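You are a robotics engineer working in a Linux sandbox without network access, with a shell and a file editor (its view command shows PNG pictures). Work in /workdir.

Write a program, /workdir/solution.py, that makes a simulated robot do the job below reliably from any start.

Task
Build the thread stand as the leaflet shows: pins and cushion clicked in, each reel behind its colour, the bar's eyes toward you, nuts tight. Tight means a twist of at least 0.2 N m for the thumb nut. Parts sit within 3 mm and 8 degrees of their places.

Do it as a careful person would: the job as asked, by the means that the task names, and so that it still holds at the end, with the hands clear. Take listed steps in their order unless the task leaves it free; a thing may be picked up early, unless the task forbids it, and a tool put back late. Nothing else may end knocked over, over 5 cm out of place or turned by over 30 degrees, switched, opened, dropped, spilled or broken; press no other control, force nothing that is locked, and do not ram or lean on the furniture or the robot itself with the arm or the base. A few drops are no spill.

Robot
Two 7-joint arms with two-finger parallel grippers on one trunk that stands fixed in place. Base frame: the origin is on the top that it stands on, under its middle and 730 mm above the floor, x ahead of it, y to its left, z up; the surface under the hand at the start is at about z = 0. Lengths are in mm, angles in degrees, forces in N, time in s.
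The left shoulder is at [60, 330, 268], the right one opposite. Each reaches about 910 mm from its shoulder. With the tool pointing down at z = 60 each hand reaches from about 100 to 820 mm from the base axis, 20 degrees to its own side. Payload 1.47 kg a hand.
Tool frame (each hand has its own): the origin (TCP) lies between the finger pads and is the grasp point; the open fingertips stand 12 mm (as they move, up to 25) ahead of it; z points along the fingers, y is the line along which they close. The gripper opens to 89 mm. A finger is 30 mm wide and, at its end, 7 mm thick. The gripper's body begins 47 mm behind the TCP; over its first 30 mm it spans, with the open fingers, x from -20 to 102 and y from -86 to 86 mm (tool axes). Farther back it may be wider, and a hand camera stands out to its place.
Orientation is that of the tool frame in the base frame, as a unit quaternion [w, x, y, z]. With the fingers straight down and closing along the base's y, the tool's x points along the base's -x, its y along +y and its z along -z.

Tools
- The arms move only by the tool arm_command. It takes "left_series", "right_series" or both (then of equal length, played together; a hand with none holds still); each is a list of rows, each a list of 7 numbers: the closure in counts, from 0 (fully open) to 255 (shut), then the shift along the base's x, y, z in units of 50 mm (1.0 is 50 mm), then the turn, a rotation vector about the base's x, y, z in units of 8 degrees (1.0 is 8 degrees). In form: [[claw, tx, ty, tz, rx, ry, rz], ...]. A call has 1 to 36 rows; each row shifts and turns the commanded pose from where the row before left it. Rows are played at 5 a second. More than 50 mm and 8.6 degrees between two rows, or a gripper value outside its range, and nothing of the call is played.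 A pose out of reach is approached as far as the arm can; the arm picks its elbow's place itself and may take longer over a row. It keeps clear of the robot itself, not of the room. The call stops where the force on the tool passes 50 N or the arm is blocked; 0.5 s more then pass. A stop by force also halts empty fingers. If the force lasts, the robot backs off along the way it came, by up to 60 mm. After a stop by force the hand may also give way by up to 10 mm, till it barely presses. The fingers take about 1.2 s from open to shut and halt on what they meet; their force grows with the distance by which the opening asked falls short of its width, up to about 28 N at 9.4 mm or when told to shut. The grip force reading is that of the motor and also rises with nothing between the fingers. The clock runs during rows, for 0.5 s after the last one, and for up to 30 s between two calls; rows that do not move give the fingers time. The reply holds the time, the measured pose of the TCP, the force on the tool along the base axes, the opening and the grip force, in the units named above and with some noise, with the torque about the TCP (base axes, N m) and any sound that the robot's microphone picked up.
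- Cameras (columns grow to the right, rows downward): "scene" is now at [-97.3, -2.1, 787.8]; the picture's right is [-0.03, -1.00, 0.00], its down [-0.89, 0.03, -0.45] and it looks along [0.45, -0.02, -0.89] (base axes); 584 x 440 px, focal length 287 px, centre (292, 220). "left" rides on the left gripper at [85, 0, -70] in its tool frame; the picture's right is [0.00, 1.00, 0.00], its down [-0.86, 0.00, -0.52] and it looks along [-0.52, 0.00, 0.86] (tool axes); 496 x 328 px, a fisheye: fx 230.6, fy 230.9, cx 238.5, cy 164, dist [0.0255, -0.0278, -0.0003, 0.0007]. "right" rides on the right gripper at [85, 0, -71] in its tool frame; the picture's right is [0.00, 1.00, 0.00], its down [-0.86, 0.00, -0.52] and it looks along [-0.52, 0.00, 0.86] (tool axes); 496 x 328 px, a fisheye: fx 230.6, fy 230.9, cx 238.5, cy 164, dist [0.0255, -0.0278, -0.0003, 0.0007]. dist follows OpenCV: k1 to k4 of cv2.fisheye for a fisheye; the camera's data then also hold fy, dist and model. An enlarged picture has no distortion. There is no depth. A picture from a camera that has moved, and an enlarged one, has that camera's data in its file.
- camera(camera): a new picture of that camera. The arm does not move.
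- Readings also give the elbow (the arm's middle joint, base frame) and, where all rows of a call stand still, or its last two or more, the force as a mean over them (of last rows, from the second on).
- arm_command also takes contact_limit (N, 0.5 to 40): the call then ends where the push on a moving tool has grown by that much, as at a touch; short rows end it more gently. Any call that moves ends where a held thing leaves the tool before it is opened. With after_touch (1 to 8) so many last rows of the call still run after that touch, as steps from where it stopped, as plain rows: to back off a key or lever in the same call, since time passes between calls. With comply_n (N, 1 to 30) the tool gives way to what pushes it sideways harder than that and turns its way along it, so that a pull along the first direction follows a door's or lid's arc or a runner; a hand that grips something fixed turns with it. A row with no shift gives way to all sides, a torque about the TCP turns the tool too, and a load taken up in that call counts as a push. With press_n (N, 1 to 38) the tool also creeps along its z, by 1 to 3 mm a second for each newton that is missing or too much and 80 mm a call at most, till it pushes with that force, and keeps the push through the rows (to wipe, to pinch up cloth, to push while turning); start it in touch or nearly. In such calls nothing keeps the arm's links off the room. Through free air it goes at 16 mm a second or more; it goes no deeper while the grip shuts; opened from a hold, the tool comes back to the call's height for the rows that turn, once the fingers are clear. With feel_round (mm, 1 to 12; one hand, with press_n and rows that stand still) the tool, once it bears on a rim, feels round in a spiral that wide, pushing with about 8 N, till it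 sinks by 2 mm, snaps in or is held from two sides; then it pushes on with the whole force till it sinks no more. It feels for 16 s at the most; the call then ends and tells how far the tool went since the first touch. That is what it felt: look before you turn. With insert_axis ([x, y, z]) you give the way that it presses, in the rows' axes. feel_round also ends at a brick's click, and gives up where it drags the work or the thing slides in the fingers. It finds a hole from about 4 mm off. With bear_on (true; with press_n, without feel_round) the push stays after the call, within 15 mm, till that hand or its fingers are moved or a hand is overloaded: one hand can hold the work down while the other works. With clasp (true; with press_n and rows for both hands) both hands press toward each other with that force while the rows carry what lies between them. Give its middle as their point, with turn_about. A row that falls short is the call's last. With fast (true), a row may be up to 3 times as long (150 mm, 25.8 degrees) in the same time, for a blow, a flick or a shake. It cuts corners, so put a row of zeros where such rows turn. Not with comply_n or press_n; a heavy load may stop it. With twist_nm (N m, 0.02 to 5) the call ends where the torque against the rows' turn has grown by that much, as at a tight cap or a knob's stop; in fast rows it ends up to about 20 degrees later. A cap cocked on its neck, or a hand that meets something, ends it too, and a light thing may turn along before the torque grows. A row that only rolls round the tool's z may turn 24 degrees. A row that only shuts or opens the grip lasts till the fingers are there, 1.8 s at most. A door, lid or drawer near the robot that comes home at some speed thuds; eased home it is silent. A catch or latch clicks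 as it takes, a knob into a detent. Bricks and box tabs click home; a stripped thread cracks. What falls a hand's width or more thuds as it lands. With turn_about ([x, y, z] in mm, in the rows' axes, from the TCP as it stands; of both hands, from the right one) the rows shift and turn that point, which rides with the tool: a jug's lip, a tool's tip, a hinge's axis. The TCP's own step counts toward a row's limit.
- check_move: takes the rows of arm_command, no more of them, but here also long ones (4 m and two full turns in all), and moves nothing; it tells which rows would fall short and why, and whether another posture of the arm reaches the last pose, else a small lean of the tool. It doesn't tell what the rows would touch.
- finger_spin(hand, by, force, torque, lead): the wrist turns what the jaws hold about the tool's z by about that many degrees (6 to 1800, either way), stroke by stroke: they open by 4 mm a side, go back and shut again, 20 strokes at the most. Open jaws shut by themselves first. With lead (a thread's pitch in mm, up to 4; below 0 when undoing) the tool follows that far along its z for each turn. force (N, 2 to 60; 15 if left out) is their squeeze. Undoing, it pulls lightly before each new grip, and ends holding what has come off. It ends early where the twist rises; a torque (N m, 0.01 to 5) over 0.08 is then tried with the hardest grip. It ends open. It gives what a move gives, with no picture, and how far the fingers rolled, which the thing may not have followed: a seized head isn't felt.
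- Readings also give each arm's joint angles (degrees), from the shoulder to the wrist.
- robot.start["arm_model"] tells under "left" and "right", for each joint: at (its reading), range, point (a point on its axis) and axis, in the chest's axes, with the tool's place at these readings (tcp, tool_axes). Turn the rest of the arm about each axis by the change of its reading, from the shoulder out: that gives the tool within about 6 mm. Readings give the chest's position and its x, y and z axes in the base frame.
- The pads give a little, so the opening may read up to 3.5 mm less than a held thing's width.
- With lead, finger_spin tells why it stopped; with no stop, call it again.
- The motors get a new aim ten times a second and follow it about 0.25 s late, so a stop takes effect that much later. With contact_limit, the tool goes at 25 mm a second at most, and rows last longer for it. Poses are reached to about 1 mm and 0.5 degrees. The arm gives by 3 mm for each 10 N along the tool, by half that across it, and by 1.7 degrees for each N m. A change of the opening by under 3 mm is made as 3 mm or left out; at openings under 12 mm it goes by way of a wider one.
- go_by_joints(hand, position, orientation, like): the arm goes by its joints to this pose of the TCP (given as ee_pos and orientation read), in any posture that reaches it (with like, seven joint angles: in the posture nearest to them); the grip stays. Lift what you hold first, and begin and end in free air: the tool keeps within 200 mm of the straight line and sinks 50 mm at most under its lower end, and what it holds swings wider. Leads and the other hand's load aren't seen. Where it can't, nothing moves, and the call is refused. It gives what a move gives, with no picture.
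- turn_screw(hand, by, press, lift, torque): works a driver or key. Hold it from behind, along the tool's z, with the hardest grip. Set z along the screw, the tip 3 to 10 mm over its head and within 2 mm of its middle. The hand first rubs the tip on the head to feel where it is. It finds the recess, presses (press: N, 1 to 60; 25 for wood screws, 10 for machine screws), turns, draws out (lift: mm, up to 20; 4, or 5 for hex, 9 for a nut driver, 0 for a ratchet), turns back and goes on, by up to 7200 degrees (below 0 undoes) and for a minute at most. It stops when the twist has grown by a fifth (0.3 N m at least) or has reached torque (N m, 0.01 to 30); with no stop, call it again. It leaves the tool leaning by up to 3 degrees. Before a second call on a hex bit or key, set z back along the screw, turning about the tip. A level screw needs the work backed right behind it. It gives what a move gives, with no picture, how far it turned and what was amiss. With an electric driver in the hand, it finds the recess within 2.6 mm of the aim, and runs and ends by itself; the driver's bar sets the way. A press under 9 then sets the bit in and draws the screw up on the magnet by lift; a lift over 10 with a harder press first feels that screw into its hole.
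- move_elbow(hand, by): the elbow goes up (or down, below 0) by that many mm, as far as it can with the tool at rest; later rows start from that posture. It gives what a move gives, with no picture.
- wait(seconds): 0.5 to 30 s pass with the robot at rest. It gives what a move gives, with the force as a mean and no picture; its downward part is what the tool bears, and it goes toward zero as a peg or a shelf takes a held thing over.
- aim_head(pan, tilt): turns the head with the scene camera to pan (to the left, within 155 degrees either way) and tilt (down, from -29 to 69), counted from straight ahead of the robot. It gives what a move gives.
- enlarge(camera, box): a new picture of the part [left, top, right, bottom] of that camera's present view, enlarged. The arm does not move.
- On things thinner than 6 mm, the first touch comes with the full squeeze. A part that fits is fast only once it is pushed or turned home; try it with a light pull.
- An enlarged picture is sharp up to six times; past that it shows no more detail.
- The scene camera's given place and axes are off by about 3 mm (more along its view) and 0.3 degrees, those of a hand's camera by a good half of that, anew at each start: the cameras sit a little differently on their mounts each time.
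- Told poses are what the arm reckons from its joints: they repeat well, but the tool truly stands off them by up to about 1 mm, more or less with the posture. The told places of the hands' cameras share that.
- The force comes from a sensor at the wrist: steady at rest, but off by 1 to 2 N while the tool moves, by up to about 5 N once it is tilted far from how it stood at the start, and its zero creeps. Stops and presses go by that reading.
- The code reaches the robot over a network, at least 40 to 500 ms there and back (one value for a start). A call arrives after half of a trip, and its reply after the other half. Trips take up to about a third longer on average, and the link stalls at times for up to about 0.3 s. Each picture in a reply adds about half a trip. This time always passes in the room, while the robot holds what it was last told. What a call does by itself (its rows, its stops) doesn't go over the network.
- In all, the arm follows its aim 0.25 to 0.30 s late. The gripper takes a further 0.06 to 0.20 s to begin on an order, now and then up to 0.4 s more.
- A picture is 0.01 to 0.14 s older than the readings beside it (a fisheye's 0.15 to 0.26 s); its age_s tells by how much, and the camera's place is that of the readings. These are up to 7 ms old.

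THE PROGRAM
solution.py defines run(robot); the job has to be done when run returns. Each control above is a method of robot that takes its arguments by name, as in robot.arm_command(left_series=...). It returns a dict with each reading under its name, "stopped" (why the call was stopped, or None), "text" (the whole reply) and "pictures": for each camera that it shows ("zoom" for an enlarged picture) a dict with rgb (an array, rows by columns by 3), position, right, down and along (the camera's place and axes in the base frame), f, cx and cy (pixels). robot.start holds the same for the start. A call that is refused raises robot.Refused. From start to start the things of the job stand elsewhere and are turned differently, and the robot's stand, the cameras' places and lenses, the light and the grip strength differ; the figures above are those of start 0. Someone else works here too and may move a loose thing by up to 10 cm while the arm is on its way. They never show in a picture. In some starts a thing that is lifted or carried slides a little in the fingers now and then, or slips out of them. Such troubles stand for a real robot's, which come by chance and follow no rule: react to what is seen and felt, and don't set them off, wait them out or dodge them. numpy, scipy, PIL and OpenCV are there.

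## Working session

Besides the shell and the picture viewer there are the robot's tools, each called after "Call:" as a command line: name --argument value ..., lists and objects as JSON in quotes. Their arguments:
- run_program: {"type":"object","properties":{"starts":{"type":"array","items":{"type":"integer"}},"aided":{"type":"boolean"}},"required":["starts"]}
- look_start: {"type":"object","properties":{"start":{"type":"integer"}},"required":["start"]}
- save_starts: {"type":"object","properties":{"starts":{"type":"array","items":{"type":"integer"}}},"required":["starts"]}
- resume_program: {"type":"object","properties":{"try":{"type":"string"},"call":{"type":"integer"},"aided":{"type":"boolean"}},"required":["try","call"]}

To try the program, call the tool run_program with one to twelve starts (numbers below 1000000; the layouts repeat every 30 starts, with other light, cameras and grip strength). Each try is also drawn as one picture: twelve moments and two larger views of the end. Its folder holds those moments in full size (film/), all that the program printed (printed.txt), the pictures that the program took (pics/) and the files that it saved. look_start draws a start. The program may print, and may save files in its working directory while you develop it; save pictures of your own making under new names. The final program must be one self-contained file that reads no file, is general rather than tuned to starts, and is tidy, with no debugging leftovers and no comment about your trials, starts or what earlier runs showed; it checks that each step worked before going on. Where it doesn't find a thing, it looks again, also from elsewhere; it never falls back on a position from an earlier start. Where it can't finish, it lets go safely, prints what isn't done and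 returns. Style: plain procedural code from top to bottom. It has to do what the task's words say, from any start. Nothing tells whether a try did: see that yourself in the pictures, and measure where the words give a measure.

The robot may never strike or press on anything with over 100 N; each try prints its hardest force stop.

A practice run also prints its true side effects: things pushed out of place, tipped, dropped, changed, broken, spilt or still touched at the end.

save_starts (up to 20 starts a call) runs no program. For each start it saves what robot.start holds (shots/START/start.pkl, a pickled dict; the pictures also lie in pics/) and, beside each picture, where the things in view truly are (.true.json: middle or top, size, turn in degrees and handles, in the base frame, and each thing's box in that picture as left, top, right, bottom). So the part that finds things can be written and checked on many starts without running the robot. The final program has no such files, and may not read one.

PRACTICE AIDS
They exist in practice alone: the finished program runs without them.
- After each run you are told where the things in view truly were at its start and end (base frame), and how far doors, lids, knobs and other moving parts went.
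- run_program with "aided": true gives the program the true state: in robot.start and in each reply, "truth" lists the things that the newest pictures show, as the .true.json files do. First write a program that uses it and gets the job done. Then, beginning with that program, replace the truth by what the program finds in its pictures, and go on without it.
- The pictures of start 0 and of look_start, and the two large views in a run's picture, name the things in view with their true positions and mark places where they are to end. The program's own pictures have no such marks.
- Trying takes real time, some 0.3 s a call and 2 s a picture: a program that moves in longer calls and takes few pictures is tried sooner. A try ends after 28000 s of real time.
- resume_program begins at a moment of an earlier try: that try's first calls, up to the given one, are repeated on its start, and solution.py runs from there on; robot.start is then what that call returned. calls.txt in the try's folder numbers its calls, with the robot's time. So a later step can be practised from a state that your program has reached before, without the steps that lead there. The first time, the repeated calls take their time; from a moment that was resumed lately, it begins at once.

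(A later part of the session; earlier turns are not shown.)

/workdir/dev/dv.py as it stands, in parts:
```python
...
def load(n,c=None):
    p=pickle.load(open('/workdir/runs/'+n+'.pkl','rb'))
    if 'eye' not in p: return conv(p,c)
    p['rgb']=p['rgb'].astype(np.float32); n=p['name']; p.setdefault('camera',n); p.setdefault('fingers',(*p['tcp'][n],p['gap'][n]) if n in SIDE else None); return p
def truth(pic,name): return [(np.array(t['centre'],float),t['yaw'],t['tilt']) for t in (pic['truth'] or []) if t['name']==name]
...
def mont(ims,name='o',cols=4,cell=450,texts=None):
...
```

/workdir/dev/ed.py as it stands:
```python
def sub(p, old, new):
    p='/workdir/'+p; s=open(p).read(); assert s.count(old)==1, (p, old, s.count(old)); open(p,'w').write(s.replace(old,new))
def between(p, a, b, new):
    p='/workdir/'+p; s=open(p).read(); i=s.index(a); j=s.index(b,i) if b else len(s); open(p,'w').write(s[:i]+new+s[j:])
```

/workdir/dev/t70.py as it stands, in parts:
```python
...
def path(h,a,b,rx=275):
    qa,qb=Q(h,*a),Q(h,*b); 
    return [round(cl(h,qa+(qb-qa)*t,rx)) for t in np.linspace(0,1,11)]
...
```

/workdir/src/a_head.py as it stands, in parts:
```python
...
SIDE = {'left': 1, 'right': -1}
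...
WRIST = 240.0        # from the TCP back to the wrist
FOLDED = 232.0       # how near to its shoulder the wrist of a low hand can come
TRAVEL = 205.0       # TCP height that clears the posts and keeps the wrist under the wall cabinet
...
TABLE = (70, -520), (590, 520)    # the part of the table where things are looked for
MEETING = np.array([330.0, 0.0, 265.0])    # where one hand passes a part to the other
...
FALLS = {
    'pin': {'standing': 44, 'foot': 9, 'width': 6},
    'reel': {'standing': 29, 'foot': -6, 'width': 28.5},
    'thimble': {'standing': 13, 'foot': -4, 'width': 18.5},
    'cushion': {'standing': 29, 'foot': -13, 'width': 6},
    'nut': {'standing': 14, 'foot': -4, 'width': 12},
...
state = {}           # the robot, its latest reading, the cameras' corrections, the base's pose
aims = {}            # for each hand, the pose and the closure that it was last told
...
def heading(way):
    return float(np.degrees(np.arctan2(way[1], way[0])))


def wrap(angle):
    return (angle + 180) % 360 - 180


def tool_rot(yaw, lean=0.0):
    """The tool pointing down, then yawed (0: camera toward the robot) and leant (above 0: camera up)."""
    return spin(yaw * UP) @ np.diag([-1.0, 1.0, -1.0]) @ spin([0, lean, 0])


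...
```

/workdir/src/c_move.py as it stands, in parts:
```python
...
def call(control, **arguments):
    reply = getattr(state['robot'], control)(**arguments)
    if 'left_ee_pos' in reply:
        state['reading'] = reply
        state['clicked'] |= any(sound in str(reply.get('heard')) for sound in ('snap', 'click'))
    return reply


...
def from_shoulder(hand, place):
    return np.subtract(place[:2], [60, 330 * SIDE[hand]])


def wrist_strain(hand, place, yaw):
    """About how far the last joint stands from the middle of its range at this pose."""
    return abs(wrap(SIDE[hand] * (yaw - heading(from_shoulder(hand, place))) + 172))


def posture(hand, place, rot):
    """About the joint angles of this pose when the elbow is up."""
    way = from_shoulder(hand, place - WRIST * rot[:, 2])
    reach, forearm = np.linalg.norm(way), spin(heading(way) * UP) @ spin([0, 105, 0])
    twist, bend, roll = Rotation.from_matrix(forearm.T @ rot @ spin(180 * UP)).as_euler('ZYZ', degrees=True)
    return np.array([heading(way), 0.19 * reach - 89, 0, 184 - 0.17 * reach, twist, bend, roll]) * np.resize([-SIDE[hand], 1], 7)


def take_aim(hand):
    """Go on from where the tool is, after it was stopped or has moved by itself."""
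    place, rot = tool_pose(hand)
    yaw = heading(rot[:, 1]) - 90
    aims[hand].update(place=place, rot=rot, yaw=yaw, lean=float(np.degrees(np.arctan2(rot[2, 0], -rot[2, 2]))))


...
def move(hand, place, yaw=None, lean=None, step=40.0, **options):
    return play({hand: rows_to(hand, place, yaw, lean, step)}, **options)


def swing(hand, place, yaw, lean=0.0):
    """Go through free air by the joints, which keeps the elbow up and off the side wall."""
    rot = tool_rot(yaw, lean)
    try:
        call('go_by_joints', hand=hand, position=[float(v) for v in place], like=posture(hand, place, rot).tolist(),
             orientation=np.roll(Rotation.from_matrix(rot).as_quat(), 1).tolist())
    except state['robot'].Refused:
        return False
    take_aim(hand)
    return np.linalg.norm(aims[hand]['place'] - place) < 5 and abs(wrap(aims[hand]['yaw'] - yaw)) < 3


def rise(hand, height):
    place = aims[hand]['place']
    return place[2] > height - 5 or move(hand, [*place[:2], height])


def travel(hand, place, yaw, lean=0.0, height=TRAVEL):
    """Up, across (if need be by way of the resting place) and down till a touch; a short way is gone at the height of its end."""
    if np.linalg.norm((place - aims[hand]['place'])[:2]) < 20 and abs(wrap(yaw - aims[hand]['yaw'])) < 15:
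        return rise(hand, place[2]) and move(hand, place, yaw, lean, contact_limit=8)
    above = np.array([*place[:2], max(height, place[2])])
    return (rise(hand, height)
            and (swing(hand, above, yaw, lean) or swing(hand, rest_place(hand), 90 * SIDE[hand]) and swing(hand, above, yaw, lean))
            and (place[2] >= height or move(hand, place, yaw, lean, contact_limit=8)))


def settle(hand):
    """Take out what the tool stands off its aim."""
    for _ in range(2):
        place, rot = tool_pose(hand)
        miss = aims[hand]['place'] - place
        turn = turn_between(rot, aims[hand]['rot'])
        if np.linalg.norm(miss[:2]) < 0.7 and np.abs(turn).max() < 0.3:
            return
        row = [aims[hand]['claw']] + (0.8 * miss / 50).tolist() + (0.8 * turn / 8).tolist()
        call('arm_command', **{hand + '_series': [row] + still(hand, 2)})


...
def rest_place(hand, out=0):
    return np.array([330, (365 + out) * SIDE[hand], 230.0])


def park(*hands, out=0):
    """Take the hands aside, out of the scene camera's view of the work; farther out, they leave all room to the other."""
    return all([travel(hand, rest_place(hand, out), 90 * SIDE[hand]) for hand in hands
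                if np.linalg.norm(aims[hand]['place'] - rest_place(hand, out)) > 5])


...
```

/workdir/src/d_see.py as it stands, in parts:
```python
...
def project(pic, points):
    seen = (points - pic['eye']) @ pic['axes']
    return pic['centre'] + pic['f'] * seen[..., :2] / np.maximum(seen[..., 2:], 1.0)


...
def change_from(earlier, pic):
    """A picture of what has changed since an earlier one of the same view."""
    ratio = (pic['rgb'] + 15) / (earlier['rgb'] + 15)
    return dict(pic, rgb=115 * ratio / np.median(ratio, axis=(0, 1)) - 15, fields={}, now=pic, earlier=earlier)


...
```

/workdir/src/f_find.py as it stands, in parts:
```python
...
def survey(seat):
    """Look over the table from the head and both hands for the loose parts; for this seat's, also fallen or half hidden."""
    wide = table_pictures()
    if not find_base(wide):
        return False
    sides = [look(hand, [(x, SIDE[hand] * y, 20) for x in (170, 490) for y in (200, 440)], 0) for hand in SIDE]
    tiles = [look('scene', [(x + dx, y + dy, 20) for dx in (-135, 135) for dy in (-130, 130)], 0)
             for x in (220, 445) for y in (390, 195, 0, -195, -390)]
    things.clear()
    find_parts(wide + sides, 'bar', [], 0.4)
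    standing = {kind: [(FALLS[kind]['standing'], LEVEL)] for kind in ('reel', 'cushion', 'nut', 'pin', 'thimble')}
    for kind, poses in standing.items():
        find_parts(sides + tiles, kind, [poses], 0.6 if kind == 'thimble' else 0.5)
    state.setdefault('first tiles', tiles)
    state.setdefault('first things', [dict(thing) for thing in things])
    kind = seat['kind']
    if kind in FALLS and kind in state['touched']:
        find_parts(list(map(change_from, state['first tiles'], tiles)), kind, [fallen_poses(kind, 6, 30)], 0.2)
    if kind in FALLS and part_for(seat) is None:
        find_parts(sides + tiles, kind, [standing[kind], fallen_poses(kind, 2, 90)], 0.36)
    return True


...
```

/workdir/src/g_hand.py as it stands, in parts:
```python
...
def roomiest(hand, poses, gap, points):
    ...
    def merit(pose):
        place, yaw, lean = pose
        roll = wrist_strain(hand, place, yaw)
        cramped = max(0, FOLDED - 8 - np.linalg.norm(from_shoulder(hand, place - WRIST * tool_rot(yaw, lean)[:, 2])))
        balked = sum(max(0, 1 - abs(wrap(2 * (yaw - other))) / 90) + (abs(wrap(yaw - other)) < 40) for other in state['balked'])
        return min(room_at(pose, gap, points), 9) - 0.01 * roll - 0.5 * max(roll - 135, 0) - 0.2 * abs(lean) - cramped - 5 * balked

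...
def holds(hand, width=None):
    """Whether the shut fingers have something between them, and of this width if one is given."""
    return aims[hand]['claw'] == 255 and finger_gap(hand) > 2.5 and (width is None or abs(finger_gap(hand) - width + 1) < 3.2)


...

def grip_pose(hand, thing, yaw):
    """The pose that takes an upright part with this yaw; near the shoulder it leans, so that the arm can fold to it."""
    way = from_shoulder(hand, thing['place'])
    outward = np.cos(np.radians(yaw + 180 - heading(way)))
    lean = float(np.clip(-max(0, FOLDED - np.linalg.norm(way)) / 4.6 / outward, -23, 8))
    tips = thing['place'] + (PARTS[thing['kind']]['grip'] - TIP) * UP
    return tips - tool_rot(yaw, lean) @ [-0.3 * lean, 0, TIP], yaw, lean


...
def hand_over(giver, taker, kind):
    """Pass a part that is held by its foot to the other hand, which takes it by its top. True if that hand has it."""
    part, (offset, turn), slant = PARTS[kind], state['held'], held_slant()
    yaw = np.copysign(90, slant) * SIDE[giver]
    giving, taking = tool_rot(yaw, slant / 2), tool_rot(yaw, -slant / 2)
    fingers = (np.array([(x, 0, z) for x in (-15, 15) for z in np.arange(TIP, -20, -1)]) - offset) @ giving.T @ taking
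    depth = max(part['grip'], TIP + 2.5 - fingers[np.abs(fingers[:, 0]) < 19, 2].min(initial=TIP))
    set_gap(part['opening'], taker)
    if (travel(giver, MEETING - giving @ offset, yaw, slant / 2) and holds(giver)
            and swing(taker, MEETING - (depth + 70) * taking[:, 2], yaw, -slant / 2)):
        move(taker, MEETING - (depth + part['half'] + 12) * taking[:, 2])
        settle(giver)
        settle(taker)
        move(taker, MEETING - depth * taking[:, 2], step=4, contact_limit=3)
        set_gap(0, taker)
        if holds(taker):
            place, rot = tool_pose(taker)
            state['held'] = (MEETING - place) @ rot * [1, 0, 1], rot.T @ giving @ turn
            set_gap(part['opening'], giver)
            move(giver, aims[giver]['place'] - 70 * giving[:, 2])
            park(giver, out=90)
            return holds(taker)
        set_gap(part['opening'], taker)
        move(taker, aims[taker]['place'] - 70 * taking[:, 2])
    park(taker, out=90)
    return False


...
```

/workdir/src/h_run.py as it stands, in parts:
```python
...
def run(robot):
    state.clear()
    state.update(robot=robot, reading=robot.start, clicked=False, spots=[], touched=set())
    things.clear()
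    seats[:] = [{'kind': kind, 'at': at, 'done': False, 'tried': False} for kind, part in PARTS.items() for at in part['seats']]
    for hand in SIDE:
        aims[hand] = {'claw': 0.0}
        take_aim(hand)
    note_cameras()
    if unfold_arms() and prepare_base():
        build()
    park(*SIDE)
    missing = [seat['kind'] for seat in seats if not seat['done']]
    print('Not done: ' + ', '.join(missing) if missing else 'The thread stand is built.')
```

```bash
cd /workdir; cat > dev/t71.py <<'P'
import json,glob,numpy as np
np.set_printoptions(precision=0,suppress=True,linewidth=200)
for i in range(30):
    fs=glob.glob(f'shots/{i}/pics/*.true.json')
    if not fs: print(i,'none'); continue
    T={}
    for f in fs:
        for t in json.load(open(f))['things']:
            L=T.setdefault(t['name'],[])
            c=np.array(t.get('centre',t.get('top',[0,0,0])),float)
            if all(np.linalg.norm(c-o)>3 for o in L): L.append(c)
    r=np.mean(T['cotton reel'],0)
    s=f"{i:2d} reels {r[:2]} "
    for n in ('reel pin','pin cushion','thimble','thumb nut','guide bar','thread stand base'):
        if n in T: 
            A=np.array(T[n]); s+=f"{n.split()[-1][:4]} {A[:,0].max()-r[0]:.0f}/{A[A[:,0].argmax(),1]:.0f} "
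    print(s, [ (n, T[n][0][:2]) for n in T if 'leaf' in n])
print(T.keys())
P
python dev/t71.py
```

```text
 0 reels [272. 256.] pin -2/-265 cush 46/-288 thim 44/-376 bar 32/-220 base -18/7  []
 1 reels [325. 205.] pin -5/-315 cush 44/-338 thim 104/-441 bar 30/-270 base -20/6  []
 2 reels [375. 205.] pin -5/-315 cush 44/-338 thim 71/-450 bar 30/-270 base -20/-73  []
 3 reels [366. 308.] pin 4/-215 cush 53/-238 thim 17/-320 bar 39/-170 base -13/80  []
 4 reels [325. 205.] pin -5/-315 cush 44/-338 thim -9/-418 bar 30/-270 base -29/-31  []
 5 reels [375. 255.] pin -5/-265 cush 44/-288 thim -47/-397 bar 30/-220 base -13/-4  []
 6 reels [375. 255.] pin -5/-265 cush 44/-288 thim 110/-397 bar 30/-220 base -43/-5  []
 7 reels [275. 255.] pin -5/-265 cush 44/-288 thim 89/-340 bar 30/-220 base -6/9  []
 8 reels [375. 205.] pin -5/-315 cush 44/-338 thim 97/-447 bar 30/-270 base -37/-121  []
 9 reels [375. 355.] pin -5/-165 cush 44/-188 thim 48/-296 bar 30/-120 base -37/119  []
10 reels [375. 255.] pin -5/-265 cush 44/-288 thim -58/-394 bar 30/-220 base -47/-57  []
11 reels [325. 205.] pin -5/-315 cush 44/-338 thim -21/-438 bar 30/-270 base -49/-11  []
12 reels [375. 355.] pin -5/-165 cush 44/-188 thim 75/-280 bar 30/-120 base -19/138  []
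13 reels [325. 255.] pin -5/-265 cush 44/-288 thim 110/-402 bar 30/-220 base -23/-38  []
14 reels [275. 255.] pin -5/-265 cush 44/-288 thim 62/-405 bar 30/-220 base -27/16  []
15 reels [275. 255.] pin -5/-265 cush 44/-288 thim 49/-401 bar 30/-220 base 8/-3  []
16 reels [375. 255.] pin -5/-265 cush 44/-288 thim 17/-391 bar 30/-220 base -23/6  []
17 reels [374. 349.] pin -4/-165 cush 45/-188 thim 101/-188 bar 31/-120 base -44/118  []
18 reels [375. 255.] pin -5/-265 cush 44/-288 thim 40/-368 bar 30/-220 base 42/-3  []
19 reels [325. 205.] pin -5/-315 cush 44/-338 thim 14/-438 bar 30/-270 base -10/-9  []
20 reels [276. 257.] pin -6/-265 cush 42/-288 thim 8/-396 bar 28/-220 base -26/23  []
21 reels [375. 205.] pin -5/-315 cush 44/-338 thim -4/-448 bar 30/-270 base -41/-101  []
22 reels [375. 255.] pin -5/-265 cush 44/-288 thim 15/-388 bar 36/-205 base -29/-6  []
23 reels [324. 208.] pin -4/-315 cush 45/-338 thim -53/-451 bar 31/-270 base -36/-64  []
24 reels [325. 205.] pin -5/-315 cush 44/-338 thim 39/-432 bar 30/-270 base -41/-83  []
25 reels [375. 255.] pin -5/-265 cush 44/-288 thim -6/-392 bar 30/-220 base -39/-29  []
26 reels [375. 255.] pin -5/-265 cush 44/-288 thim 58/-377 bar 30/-220 base -32/-3  []
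27 reels [324. 202.] pin -4/-315 cush 45/-338 thim 102/-439 bar 31/-270 base -9/-10  []
28 reels [375. 355.] pin -5/-165 cush 44/-188 thim 0/-291 bar 30/-120 base -11/155  []
29 reels [377. 205.] pin -7/-315 cush 42/-338 thim 32/-418 bar 28/-270 base -53/-62  []
dict_keys(['thread stand base', 'cotton reel', 'thimble', 'guide bar', 'reel pin', 'pin cushion'])
```

View /workdir/runs/029_start7/film.png

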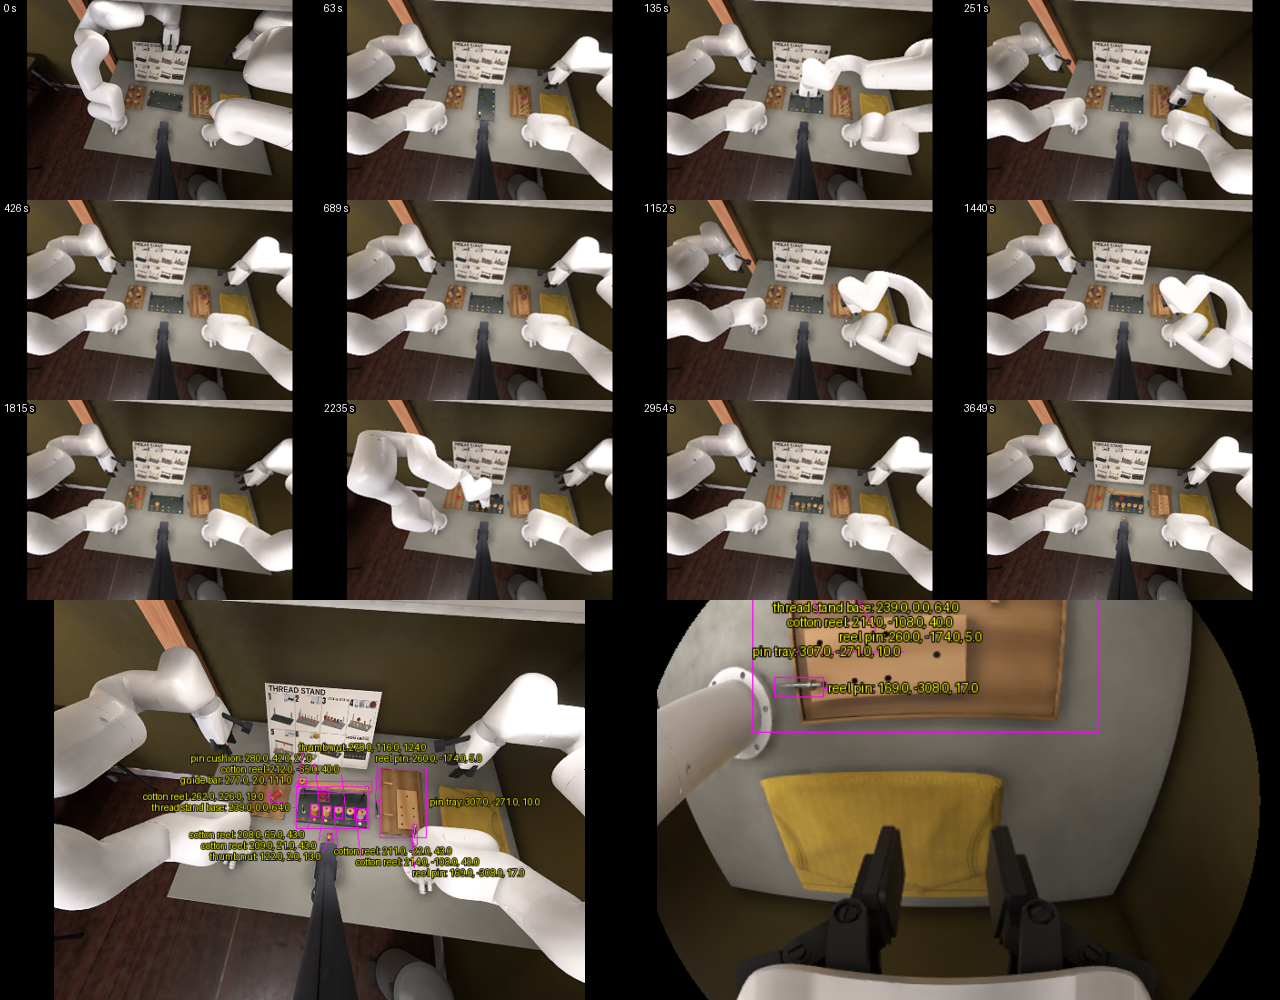

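```bash
cd /workdir; for d in runs/023_* runs/029_* runs/020_start{0,22}; do echo $d $(grep -m2 "^    S nut" $d/log.txt | cut -c7-75 | tr -s ' '); done; grep -h "^    S " runs/023_start7/log.txt | head -20 | cut -c1-120
```

```text
runs/023_start12 nut [ 516. -164.4 14. ] tilt 0.0 yaw 0.0 sc 0.86 m0.86 [0.26, 1.01 nut [ 516.1 -211.4 14. ] tilt 0.0 yaw 0.0 sc 0.83 m0.83 [0.26, 0.99
runs/023_start14 nut [ 416. -264.7 14. ] tilt 0.0 yaw 0.0 sc 0.87 m0.87 [0.21, 0.96 nut [ 431.9 -319.8 14. ] tilt 0.0 yaw 0.0 sc 0.87 m0.87 [0.22, 0.96
runs/023_start16 nut [ 514.3 -312.3 14. ] tilt 0.0 yaw 0.0 sc 0.87 m0.87 [0.31, 1.06 nut [ 514.5 -265.5 14. ] tilt 0.0 yaw 0.0 sc 0.83 m0.83 [0.3, 1.07]
runs/023_start17 nut [ 532.7 -164. 14. ] tilt 0.0 yaw 0.0 sc 0.82 m0.82 [0.29, 1.05 nut [ 529.9 -222.8 14. ] tilt 0.0 yaw 0.0 sc 0.80 m0.80 [0.29, 1.06
runs/023_start19 nut [ 467.8 -360.4 14. ] tilt 0.0 yaw 0.0 sc 0.91 m0.91 [0.25, 1.0] nut [ 467.5 -313.4 14. ] tilt 0.0 yaw 0.0 sc 0.90 m0.90 [0.25, 1.01
runs/023_start24 nut [ 466.4 -314.7 14. ] tilt 0.0 yaw 0.0 sc 0.91 m0.91 [0.28, 1.06 nut [ 466.4 -361.7 14. ] tilt 0.0 yaw 0.0 sc 0.86 m0.86 [0.27, 1.05
runs/023_start28 nut [ 515. -211.4 14. ] tilt 0.0 yaw 0.0 sc 0.89 m0.89 [0.35, 1.11 nut [ 515.1 -164.5 14. ] tilt 0.0 yaw 0.0 sc 0.87 m0.87 [0.35, 1.13
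runs/023_start7 nut [ 415.7 -312.5 14. ] tilt 0.0 yaw 0.0 sc 0.93 m0.93 [0.28, 1.03 nut [ 403.2 -265.5 14. ] tilt 0.0 yaw 0.0 sc 0.91 m0.91 [0.27, 1.03
runs/029_start14 nut [ 415.1 -265.2 14. ] tilt 0.0 yaw 0.0 sc 0.89 m0.89 [0.2, 0.96] nut [ 430.8 -320.4 14. ] tilt 0.0 yaw 0.0 sc 0.83 m0.83 [0.22, 1.01
runs/029_start17 nut [ 533.5 -163.5 14. ] tilt 0.0 yaw 0.0 sc 0.81 m0.81 [0.29, 1.05 nut [ 530.8 -222.4 14. ] tilt 0.0 yaw 0.0 sc 0.81 m0.81 [0.28, 1.06
runs/029_start19 nut [ 466.7 -360.3 14. ] tilt 0.0 yaw 0.0 sc 0.91 m0.91 [0.25, 1.0] nut [ 466.4 -313.4 14. ] tilt 0.0 yaw 0.0 sc 0.90 m0.90 [0.25, 1.01
runs/029_start7 nut [ 415.7 -311.7 14. ] tilt 0.0 yaw 0.0 sc 0.92 m0.92 [0.28, 1.03 nut [ 401.6 -266.6 14. ] tilt 0.0 yaw 0.0 sc 0.91 m0.91 [0.28, 1.03
runs/020_start0 nut [ 414.9 -266. 14. ] tilt 0.0 yaw 0.0 sc 0.88 r [0.29, 1.11] nut [ 416.3 -311.8 14. ] tilt 0.0 yaw 0.0 sc 0.88 s [0.36, 1.23]
runs/020_start22 nut [ 515.6 -312.3 14. ] tilt 0.0 yaw 0.0 sc 0.91 r [0.27, 1.01] nut [ 534.9 -268.3 14. ] tilt 0.0 yaw 0.0 sc 0.79 s [0.25, 0.97]
    S bar [ 305.9 -215.6   20. ] tilt 0.0 yaw 0.1 sc 0.60 m0.60 [0.32, 0.57]
    S reel [335.3 287.6  29. ] tilt 0.0 yaw 0.0 sc 0.84 m0.84 [-0.2, -0.51]
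    S reel [215.8 223.1  29. ] tilt 0.0 yaw 0.0 sc 0.79 m0.79 [-0.37, 0.22]
    S reel [275.1 287.2  29. ] tilt 0.0 yaw 0.0 sc 0.78 m0.78 [0.13, 0.17]
    S reel [335.8 223.6  29. ] tilt 0.0 yaw 0.0 sc 0.78 m0.78 [0.22, 0.99]
    S reel [275.7 223.3  29. ] tilt 0.0 yaw 0.0 sc 0.75 m0.75 [0.84, 0.47]
    S reel [215.5 287.5  29. ] tilt 0.0 yaw 0.0 sc 0.74 m0.74 [0.56, 0.93]
    S cushion [ 319.5 -288.8   29. ] tilt 0.0 yaw 0.0 sc 0.99 m0.99 [0.79, 0.29]
    S nut [ 415.7 -312.5   14. ] tilt 0.0 yaw 0.0 sc 0.93 m0.93 [0.28, 1.03]
    S nut [ 403.2 -265.5   14. ] tilt 0.0 yaw 0.0 sc 0.91 m0.91 [0.27, 1.03]
    S pin [ 270.1 -265.6   44. ] tilt 0.0 yaw 0.0 sc 0.85 m0.85 [0.06, 0.05]
    S pin [ 270.1 -311.    44. ] tilt 0.0 yaw 0.0 sc 0.82 m0.82 [0.05, 0.08]
    S pin [ 234.7 -265.7   44. ] tilt 0.0 yaw 0.0 sc 0.82 m0.82 [0.09, 0.08]
    S pin [ 234.8 -311.1   44. ] tilt 0.0 yaw 0.0 sc 0.71 m0.71 [0.09, 0.11]
    S pin [ 201.8 -310.4   44. ] tilt 0.0 yaw 0.0 sc 0.70 m0.70 [0.08, 0.09]
    S pin [ 201.6 -265.4   44. ] tilt 0.0 yaw 0.0 sc 0.68 m0.68 [0.05, 0.06]
    S bar [ 305.8 -215.6   20. ] tilt 0.0 yaw 0.1 sc 0.60 m0.60 [0.32, 0.57]
    S reel [335.3 287.6  29. ] tilt 0.0 yaw 0.0 sc 0.84 m0.84 [-0.2, -0.52]
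    S reel [215.8 223.1  29. ] tilt 0.0 yaw 0.0 sc 0.79 m0.79 [-0.38, 0.23]
    S reel [335.8 223.5  29. ] tilt 0.0 yaw 0.0 sc 0.78 m0.78 [0.23, 0.96]
```

```bash
cd /workdir; cat dev/t69.py; cat dev/t61.py; cat dev/t62b.py; grep -h "SEEN pin" runs/029_start*/log.txt | cut -c1-260 | head -60
```

```text
exec(open('/workdir/dev/t62.py').read().split("if __name__")[0])
exec(open('/workdir/dev/t61.py').read().split("if __name__")[0].split('\n',2)[2])
def job(x):
    run,a,b,p=x; p=np.array(p,float); out=[]
    c=[c for c in cases(run) if c['kind']=='pin'][0]; seat,P=setup(c)
    for x in seats: x['tried']=x is seat
    state['first things']=pickle.load(open(sorted(glob.glob(f"/workdir/runs/{run}/state*.pkl"))[0],'rb'))[2]+[dict(kind='pin',place=q,rot=LEVEL) for q in state['spots'] if abs(q[2]-44)<1]
    things[:]=[]; find_parts(list(map(change_from,state['first pictures'],P[3:]))[2:],'pin',[[]],0.05); th=things[0]
    print(run,'scene',th['place'],heading(th['rot'][:,2]),th['merit'],'T',p)
    for c,who,cam,n in pics_before(run,b):
        if c>a and 'look_closely' in who:
            pic=load(run+'/'+n)
            if in_view(pic,project(pic,p)):
                t=time.process_time(); f=fit_any_way(pic,th)
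                if 'place' not in f: print(run,n,'none'); continue
                print(run,n,f['place'],np.degrees(np.arccos(f['rot'][2,2])).round(),'%.1f sc %.2f'%(heading(f['rot'][:,2]),f['score']),f['tint'],round(time.process_time()-t),flush=True)
cv2.setNumThreads(1)
with Pool(2) as p: p.map(job,(('026_start3',210,333,(272,-260,19)),('026_start1',230,346,(296,-207,5)),('026_start9',209,319,(339,-60,18))),1)
# t61.py RUN:CALL:x,y,z ... : crop of the last scene tile and last hand picture before that call round a point
exec(open('/workdir/dev/dv.py').read())
import re
def pics_before(run,call):
    out=[]
    for l in open(f'/workdir/runs/{run}/log.txt'):
        m=re.match(r' *(\d+) +[\d.]+ enl (\S+) (\w+) (p\d+)',l)
        if m and int(m[1])<=call: out.append((int(m[1]),m[2],m[3],m[4]))
    return out
if __name__=='__main__':
  ims=[];tx=[]
  for a in sys.argv[1:]:
    run,call,p=a.split(':'); p=np.array(eval(p),float); run=run if '_' in run else '026_start'+run
    L=pics_before(run,int(call))
    best=None
    for c,who,cam,n in [x for x in L if x[2]=='scene' and 'survey' in x[1] and 'table' not in x[1] and 'part_in' not in x[1]][-10:]:
        pic=load(run+'/'+n); u=project(pic,p); m=min(u.min(),(np.array(pic['rgb'].shape[1::-1])-u).min())
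        if best is None or m>best[0]: best=(m,pic,u,n)
    m,pic,u,n=best; w=int(200*pic['f']/np.linalg.norm(p-pic['eye']))
    ims.append(cv2.getRectSubPix(pic['rgb'][:,:,::-1].astype(np.uint8),(w,w),(float(u[0]),float(u[1])))); tx.append(a+' '+n)
  mont(ims,cols=5,cell=330,texts=tx)
exec(open('/workdir/dev/t62.py').read().split("if __name__")[0])
def one(c):
    seat,P=setup(c); t=time.process_time(); k=c['kind']
    for x in seats: x['tried']=x is seat
    T=[np.array(x[0]) for x in c['T'] if x[2]>6 or k=='cushion']
    f0=sorted(glob.glob(f"/workdir/runs/{c['run']}/state*.pkl"))[0]; first=pickle.load(open(f0,'rb'))[2]
    state['first things']=first+[dict(kind='pin',place=p,rot=LEVEL) for p in state['spots'] if abs(p[2]-44)<1]
    things[:]=[]; allf=[]; n=0
    for pic in list(map(change_from,state['first pictures'],P[3:]))[2:]:
        G=rough_poses(pic,k,[fallen_poses(k,6,30)],5); n+=len(G)
        allf+=[dict(f,merit=merit_of(pic,f),ok=plausible(f)) for f in (fit_resting(pic,k,*g,0,(4,3,2)) for g in G)]
    allf.sort(key=lambda f:-f['merit'])
    d=lambda x:min(np.linalg.norm((x['place']-p)[:2]) for p in T)
    sh=lambda x:f"{x['place'].round().astype(int).tolist()} t{np.degrees(np.arccos(np.clip(x['rot'][2,2],-1,1))):.0f} s{x['score']:.2f} m{x['merit']:.2f}{'' if x['ok'] else ' NO'}"
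    return f"{c['run'][9:]:3s}{c['pics'][0]} {k:7s} n{n} T {[(np.array(x[0]).astype(int).tolist(),x[2]) for x in c['T']]} TRUE "+'; '.join([sh(x) for x in allf if d(x)<20][:1])+' FALSE '+'; '.join([sh(x) for x in allf if d(x)>=20 and x['ok']][:2])+f' {time.process_time()-t:.0f}s'
C=[c for r in sorted(glob.glob('/workdir/runs/'+sys.argv[1])) for c in cases(os.path.basename(r)) if c['kind']!='bar' and any(x[2]>6 or c['kind']=='cushion' and x[0][2]<25 for x in c['T']) and (len(sys.argv)<3 or c['kind'] in sys.argv[2])]
cv2.setNumThreads(1)
with Pool(2) as p:
    for r in p.imap(one,C): print(r,flush=True)
    SEEN pin [([200.0, -311.0, 44.0], 0, 0.67)] T []
    SEEN pin [([233.0, -311.0, 44.0], 0, 0.67)] T [([202.0, -54.0, 21.0], 2.0, 93)]
    SEEN pin [([270.0, -266.0, 44.0], 0, 0.65)] T [([202.0, -54.0, 21.0], 2.0, 93), ([253.0, -128.0, 19.0], 169.0, 90)]
    SEEN pin [([253.0, -136.0, 14.0], 90, np.float64(0.35))] T [([253.0, -128.0, 19.0], 169.0, 90)]
    SEEN pin [([233.0, -326.0, 14.0], 90, np.float64(0.44))] T [([253.0, -128.0, 19.0], 169.0, 90)]
    SEEN pin [([201.0, -380.0, 14.0], 90, np.float64(0.44))] T [([253.0, -128.0, 19.0], 169.0, 90)]
    SEEN pin [([254.0, -133.0, 14.0], 90, np.float64(0.37))] T [([253.0, -128.0, 19.0], 169.0, 90)]
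    SEEN pin [([253.0, -135.0, 14.0], 90, np.float64(0.35))] T [([253.0, -128.0, 19.0], 169.0, 90)]
    SEEN pin [([254.0, -133.0, 14.0], 90, np.float64(0.38))] T [([253.0, -128.0, 19.0], 169.0, 90)]
    SEEN pin [([232.0, -325.0, 14.0], 90, np.float64(0.39))] T [([252.0, -129.0, 19.0], 168.0, 90)]
    SEEN pin [([301.0, -210.0, 44.0], 0, 0.8)] T []
    SEEN pin [([336.0, -165.0, 44.0], 0, 0.74)] T [([300.0, 32.0, 21.0], -6.0, 93)]
    SEEN pin [([372.0, -166.0, 44.0], 0, 0.63)] T [([300.0, 32.0, 21.0], -6.0, 93), ([368.0, -256.0, 15.0], -12.0, 104)]
    SEEN pin [([276.0, -88.0, 14.0], 90, np.float64(0.66))] T [([308.0, 32.0, 21.0], -176.0, 93), ([368.0, -256.0, 15.0], -12.0, 104)]
    SEEN pin [([276.0, -88.0, 14.0], 90, np.float64(0.65))] T [([308.0, 32.0, 21.0], -176.0, 93), ([368.0, -256.0, 15.0], -12.0, 104)]
    SEEN pin [([274.0, -88.0, 14.0], 90, np.float64(0.56))] T [([308.0, 32.0, 21.0], -176.0, 93), ([368.0, -256.0, 15.0], -12.0, 104)]
    SEEN pin [([276.0, -88.0, 14.0], 90, np.float64(0.66))] T [([308.0, 32.0, 21.0], -176.0, 93), ([368.0, -256.0, 15.0], -12.0, 104)]
    SEEN pin [([276.0, -88.0, 14.0], 90, np.float64(0.65))] T [([308.0, 32.0, 21.0], -176.0, 93), ([368.0, -256.0, 15.0], -12.0, 104)]
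    SEEN pin [([366.0, -258.0, 14.0], 90, np.float64(0.57))] T [([308.0, 32.0, 21.0], -176.0, 93), ([368.0, -256.0, 15.0], -12.0, 104)]
    SEEN pin [([276.0, -88.0, 14.0], 90, np.float64(0.63))] T [([308.0, 32.0, 21.0], -176.0, 93)]
    SEEN pin [([312.0, 45.0, 14.0], 90, np.float64(0.46))] T [([308.0, 32.0, 21.0], -176.0, 93)]
    SEEN pin [([276.0, -88.0, 14.0], 90, np.float64(0.67))] T [([308.0, 32.0, 21.0], -176.0, 93)]
    SEEN pin [([276.0, -88.0, 14.0], 90, np.float64(0.66))] T [([308.0, 32.0, 21.0], -176.0, 93)]
    SEEN pin [([284.0, -252.0, 14.0], 90, np.float64(0.5))] T [([308.0, 32.0, 21.0], -176.0, 93)]
    SEEN pin [([252.0, -315.0, 44.0], 0, 0.67)] T []
    SEEN pin [([287.0, -315.0, 44.0], 0, 0.7)] T [([253.0, -196.0, 14.0], -2.0, 71)]
    SEEN pin [([323.0, -360.0, 44.0], 0, 0.6)] T [([254.0, -196.0, 14.0], 1.0, 71), ([365.0, -301.0, 27.0], -36.0, 86)]
    SEEN pin [([254.0, -197.0, 14.0], 90, np.float64(0.51))] T [([254.0, -196.0, 14.0], 1.0, 72), ([365.0, -301.0, 27.0], -36.0, 86)]
    SEEN pin [([256.0, -185.0, 14.0], 90, np.float64(0.49))] T [([254.0, -196.0, 14.0], 1.0, 72), ([365.0, -301.0, 27.0], -36.0, 86)]
    SEEN pin [([254.0, -197.0, 14.0], 90, np.float64(0.51))] T [([254.0, -196.0, 14.0], 1.0, 72), ([365.0, -301.0, 27.0], -36.0, 86)]
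    SEEN pin [([249.0, -208.0, 14.0], 90, np.float64(0.48))] T [([254.0, -196.0, 14.0], 1.0, 72), ([365.0, -301.0, 27.0], -36.0, 86)]
    SEEN pin [([249.0, -208.0, 14.0], 90, np.float64(0.46))] T [([254.0, -196.0, 14.0], 1.0, 72), ([365.0, -301.0, 27.0], -36.0, 86)]
    SEEN pin [([254.0, -197.0, 14.0], 90, np.float64(0.51))] T [([254.0, -196.0, 14.0], 1.0, 72), ([365.0, -301.0, 27.0], -36.0, 86)]
    SEEN pin [([432.0, -279.0, 44.0], 0, 0.51)] T [([254.0, -196.0, 14.0], 1.0, 72), ([365.0, -301.0, 27.0], -36.0, 86)]
    SEEN pin [([249.0, -208.0, 14.0], 90, np.float64(0.46))] T [([254.0, -196.0, 14.0], 1.0, 72), ([365.0, -301.0, 27.0], -36.0, 86)]
    SEEN pin [([254.0, -197.0, 14.0], 90, np.float64(0.51))] T [([254.0, -196.0, 14.0], 1.0, 72), ([365.0, -301.0, 27.0], -36.0, 86)]
    SEEN pin [([256.0, -185.0, 14.0], 90, np.float64(0.49))] T [([254.0, -196.0, 14.0], 1.0, 72), ([365.0, -301.0, 27.0], -36.0, 86)]
    SEEN pin [([254.0, -197.0, 14.0], 90, np.float64(0.51))] T [([254.0, -196.0, 14.0], 1.0, 72), ([365.0, -301.0, 27.0], -36.0, 86)]
    SEEN pin [([254.0, -197.0, 14.0], 90, np.float64(0.51))] T [([254.0, -196.0, 14.0], 1.0, 72), ([365.0, -301.0, 27.0], -36.0, 86)]
    SEEN pin [([249.0, -208.0, 14.0], 90, np.float64(0.47))] T [([254.0, -196.0, 14.0], 1.0, 72), ([365.0, -301.0, 27.0], -36.0, 86)]
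    SEEN pin [([256.0, -185.0, 14.0], 90, np.float64(0.5))] T [([254.0, -196.0, 14.0], 1.0, 72), ([365.0, -301.0, 27.0], -36.0, 86)]
    SEEN pin [([254.0, -197.0, 14.0], 90, np.float64(0.51))] T [([254.0, -196.0, 14.0], 1.0, 72), ([365.0, -301.0, 27.0], -36.0, 86)]
    SEEN pin [([201.0, -265.0, 44.0], 0, 0.65)] T []
    SEEN pin [([235.0, -266.0, 44.0], 0, 0.77)] T [([172.0, -310.0, 35.0], 50.0, 66)]
    SEEN pin [([272.0, -311.0, 44.0], 0, 0.79)] T [([172.0, -310.0, 34.0], 52.0, 68), ([260.0, -174.0, 5.0], 98.0, 93)]
    SEEN pin [([167.0, -279.0, 14.0], 90, np.float64(0.51))] T [([170.0, -307.0, 17.0], 105.0, 108), ([260.0, -174.0, 5.0], 98.0, 93)]
    SEEN pin [([168.0, -279.0, 14.0], 90, np.float64(0.54))] T [([170.0, -307.0, 17.0], 105.0, 108), ([260.0, -174.0, 5.0], 98.0, 93)]
    SEEN pin [([168.0, -279.0, 14.0], 90, np.float64(0.54))] T [([170.0, -307.0, 17.0], 105.0, 108), ([260.0, -174.0, 5.0], 98.0, 93)]
    SEEN pin [([168.0, -279.0, 14.0], 90, np.float64(0.52))] T [([170.0, -307.0, 17.0], 105.0, 108), ([260.0, -174.0, 5.0], 98.0, 93)]
    SEEN pin [([168.0, -279.0, 14.0], 90, np.float64(0.51))] T [([170.0, -307.0, 17.0], 105.0, 108), ([260.0, -174.0, 5.0], 98.0, 93)]
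    SEEN pin [([168.0, -279.0, 14.0], 90, np.float64(0.52))] T [([170.0, -307.0, 17.0], 105.0, 108), ([260.0, -174.0, 5.0], 98.0, 93)]
    SEEN pin [([168.0, -280.0, 14.0], 90, np.float64(0.55))] T [([170.0, -307.0, 17.0], 105.0, 108), ([260.0, -174.0, 5.0], 98.0, 93)]
    SEEN pin [([168.0, -279.0, 14.0], 90, np.float64(0.52))] T [([170.0, -307.0, 17.0], 105.0, 108), ([260.0, -174.0, 5.0], 98.0, 93)]
    SEEN pin [([168.0, -279.0, 14.0], 90, np.float64(0.53))] T [([170.0, -307.0, 17.0], 105.0, 108), ([260.0, -174.0, 5.0], 98.0, 93)]
    SEEN pin [([168.0, -279.0, 14.0], 90, np.float64(0.52))] T [([170.0, -307.0, 17.0], 105.0, 108), ([260.0, -174.0, 5.0], 98.0, 93)]
    SEEN pin [([168.0, -279.0, 14.0], 90, np.float64(0.52))] T [([170.0, -307.0, 17.0], 105.0, 108), ([260.0, -174.0, 5.0], 98.0, 93)]
    SEEN pin [([168.0, -279.0, 14.0], 90, np.float64(0.52))] T [([170.0, -307.0, 17.0], 105.0, 108), ([260.0, -174.0, 5.0], 98.0, 93)]
    SEEN pin [([168.0, -278.0, 14.0], 90, np.float64(0.54))] T [([170.0, -307.0, 17.0], 105.0, 108), ([260.0, -174.0, 5.0], 98.0, 93)]
    SEEN pin [([168.0, -279.0, 14.0], 90, np.float64(0.54))] T [([170.0, -307.0, 17.0], 105.0, 108), ([260.0, -174.0, 5.0], 98.0, 93)]
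    SEEN pin [([168.0, -279.0, 14.0], 90, np.float64(0.52))] T [([170.0, -307.0, 17.0], 105.0, 108), ([260.0, -174.0, 5.0], 98.0, 93)]
```

```bash
cd /workdir; cat > /tmp/e.py <<'P'
exec(open('dev/ed.py').read())
sub('src/c_move.py','''def wrist_strain(hand, place, yaw):''','''def wrist_shift(hand, place):
    """How the wrist would have to shift from over this place to be neither too near its shoulder nor under the wall cabinet."""
    way = from_shoulder(hand, place)
    return way * max(0, FOLDED / np.linalg.norm(way) - 1) - [max(0, place[0] - state.get('farthest', np.inf) - 10), 0]


def wrist_strain(hand, place, yaw):''')
between('src/c_move.py','def swing(','def rise(','''def swing(hand, place, yaw, lean=0.0, detour=True):
    """Go through free air by the joints, which keeps the elbow up and off the side wall; if need be by way of the resting place."""
    rot = tool_rot(yaw, lean)
    if wrist_shift(hand, place - WRIST * rot[:, 2])[0] < -25 and place[0] > rest_place(hand)[0]:
        return False
    try:
        call('go_by_joints', hand=hand, position=[float(v) for v in place], like=posture(hand, place, rot).tolist(),
             orientation=np.roll(Rotation.from_matrix(rot).as_quat(), 1).tolist())
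    except state['robot'].Refused:
        return detour and swing(hand, rest_place(hand), 90 * SIDE[hand], 0, False) and swing(hand, place, yaw, lean, False)
    take_aim(hand)
    return np.linalg.norm(aims[hand]['place'] - place) < 5 and abs(wrap(aims[hand]['yaw'] - yaw)) < 3


''')
between('src/c_move.py','def travel(','def settle(','''def travel(hand, place, yaw, lean=0.0, height=TRAVEL):
    """Up, across and down till a touch; a short way is gone at the height of its end."""
    if np.linalg.norm((place - aims[hand]['place'])[:2]) < 20 and abs(wrap(yaw - aims[hand]['yaw'])) < 15:
        return rise(hand, place[2]) and move(hand, place, yaw, lean, contact_limit=8)
    return (rise(hand, height) and swing(hand, np.array([*place[:2], max(height, place[2])]), yaw, lean)
            and (place[2] >= height or move(hand, place, yaw, lean, contact_limit=8)))


''')
sub('src/g_hand.py','''        cramped = max(0, FOLDED - 8 - np.linalg.norm(from_shoulder(hand, place - WRIST * tool_rot(yaw, lean)[:, 2])))
''','''        cramped = max(0, np.linalg.norm(wrist_shift(hand, place - WRIST * tool_rot(yaw, lean)[:, 2])) - 8)
''')
between('src/g_hand.py','def grip_pose(','    tips = thing','''def grip_pose(hand, thing, yaw):
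    """The pose that takes an upright part with this yaw; it leans where the wrist cannot stand over the part."""
    shift = wrist_shift(hand, thing['place'])
    lean = float(np.clip(np.linalg.norm(shift) / 4.6 / np.cos(np.radians(yaw - heading(shift))), -23, 8))
''')
sub('src/g_hand.py','''            park(giver, out=90)
            return holds(taker)
''','''            park(giver, out=90)
            move(taker, [*MEETING[:2], TRAVEL], lean=0.0)
            return holds(taker)
''')
sub('src/f_find.py','''    state.setdefault('first tiles', tiles)
''','''    state.setdefault('farthest', max((spot[0] for spot in state['spots']), default=rest_place('left')[0]))
    state.setdefault('first tiles', tiles)
''')
P
python /tmp/e.py; grep -n "swing(" src/*.py
```

```text
src/c_move.py:98:def swing(hand, place, yaw, lean=0.0, detour=True):
src/c_move.py:107:        return detour and swing(hand, rest_place(hand), 90 * SIDE[hand], 0, False) and swing(hand, place, yaw, lean, False)
src/c_move.py:121:    return (rise(hand, height) and swing(hand, np.array([*place[:2], max(height, place[2])]), yaw, lean)
src/c_move.py:161:    return all(swing(hand, rest_place(hand), 90 * SIDE[hand]) for hand in SIDE)
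src/g_hand.py:189:            and swing(taker, MEETING - (depth + 70) * taking[:, 2], yaw, -slant / 2)):
```

```bash
cd /workdir; cat > /tmp/e.py <<'P'
exec(open('dev/ed.py').read())
sub('src/c_move.py',"state.get('farthest', np.inf)","state['farthest']")
sub('src/c_move.py',"    if wrist_shift(hand, place - WRIST * rot[:, 2])[0] < -25 and place[0] > rest_place(hand)[0]:","    if place[0] - WRIST * rot[0, 2] > state['farthest'] + 25:")
between('src/f_find.py',"    state.setdefault('farthest'","    kind = seat['kind']\n    if kind in FALLS and kind in","""    if state['spots'] and 'first tiles' not in state:
        state.update({'first tiles': tiles, 'first things': [dict(thing) for thing in things], 'farthest': np.max(state['spots'], 0)[0]})
""")
sub('src/h_run.py',"spots=[], touched=set())","farthest=TABLE[1][0], spots=[], touched=set())")
P
python /tmp/e.py; cat > dev/t72.py <<'P'
# dataset of lying pins: scene tile pairs
exec(open('/workdir/dev/dv.py').read())
import re,os
def pics(run):
    out=[]
    for l in open(f'/workdir/runs/{run}/log.txt'):
        m=re.match(r' *(\d+) +[\d.]+ enl (\S+) (\w+) (p\d+)',l)
        if m: out.append((int(m[1]),m[2],m[3],m[4]))
    return out
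def surveys(run):
    L=[x for x in pics(run) if x[1].split('<')[0]=='survey' and x[2]=='scene']
    return [L[i:i+10] for i in range(0,len(L),10)]
def lying(run):
    seen=[]; out=[]
    S=surveys(run)
    for s in S[1:]:
        for k,x in enumerate(s):
            pic=load(run+'/'+x[3])
            for c,y,t in truth(pic,'reel pin'):
                u=project(pic,c); m=min(u.min(),(np.array(pic['rgb'].shape[1::-1])-u).min())
                if t>25 and m>70 and all(np.linalg.norm(c-o)>6 for o in seen):
                    seen.append(c); out.append(dict(run=run,first=S[0][k][3],now=x[3],call=x[0],c=c,yaw=y,tilt=t,all=[a[3] for a in s],firsts=[a[3] for a in S[0]]))
    return out
if __name__=='__main__':
    C=[c for r in sorted(glob.glob('/workdir/runs/029*')+glob.glob('/workdir/runs/026*')) for c in lying(os.path.basename(r))]
    pickle.dump(C,open('/workdir/dev/lying.pkl','wb'))
    ims=[];tx=[]
    for i,c in enumerate(C):
        print(i,c['run'],c['call'],c['now'],c['c'],c['yaw'],c['tilt'])
        a,b=load(c['run']+'/'+c['first']),load(c['run']+'/'+c['now']); u=project(b,c['c']); w=int(130*b['f']/np.linalg.norm(c['c']-b['eye']))
        for p in (b,change_from(a,b)):
            ims.append(cv2.getRectSubPix(np.clip(p['rgb'][:,:,::-1],0,255).astype(np.uint8),(w,w),(float(u[0]),float(u[1])))); tx.append(f"{i} {c['tilt']} y{c['yaw']:.0f} z{c['c'][2]:.0f}")
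    mont(ims,cols=8,cell=240,texts=tx)
P
python dev/t72.py
```

```text
0 026_start1 136 p050 [ 296. -207.    5.] -62.0 93
1 026_start3 117 p047 [ 272. -260.   19.] -137.0 107
2 029_start14 133 p049 [202. -54.  21.] 2.0 93
3 029_start14 208 p072 [ 253. -128.   19.] 169.0 90
4 029_start17 130 p049 [300.  32.  21.] -6.0 93
5 029_start17 213 p078 [ 368. -256.   15.] -12.0 104
6 029_start17 261 p095 [308.  32.  21.] -176.0 93
7 029_start19 137 p050 [ 253. -196.   14.] -2.0 71
8 029_start19 226 p081 [ 365. -301.   27.] -36.0 86
9 029_start7 138 p050 [ 172. -310.   35.] 50.0 66
10 029_start7 213 p073 [ 260. -174.    5.] 98.0 93
11 029_start7 263 p095 [ 170. -307.   17.] 105.0 108
```

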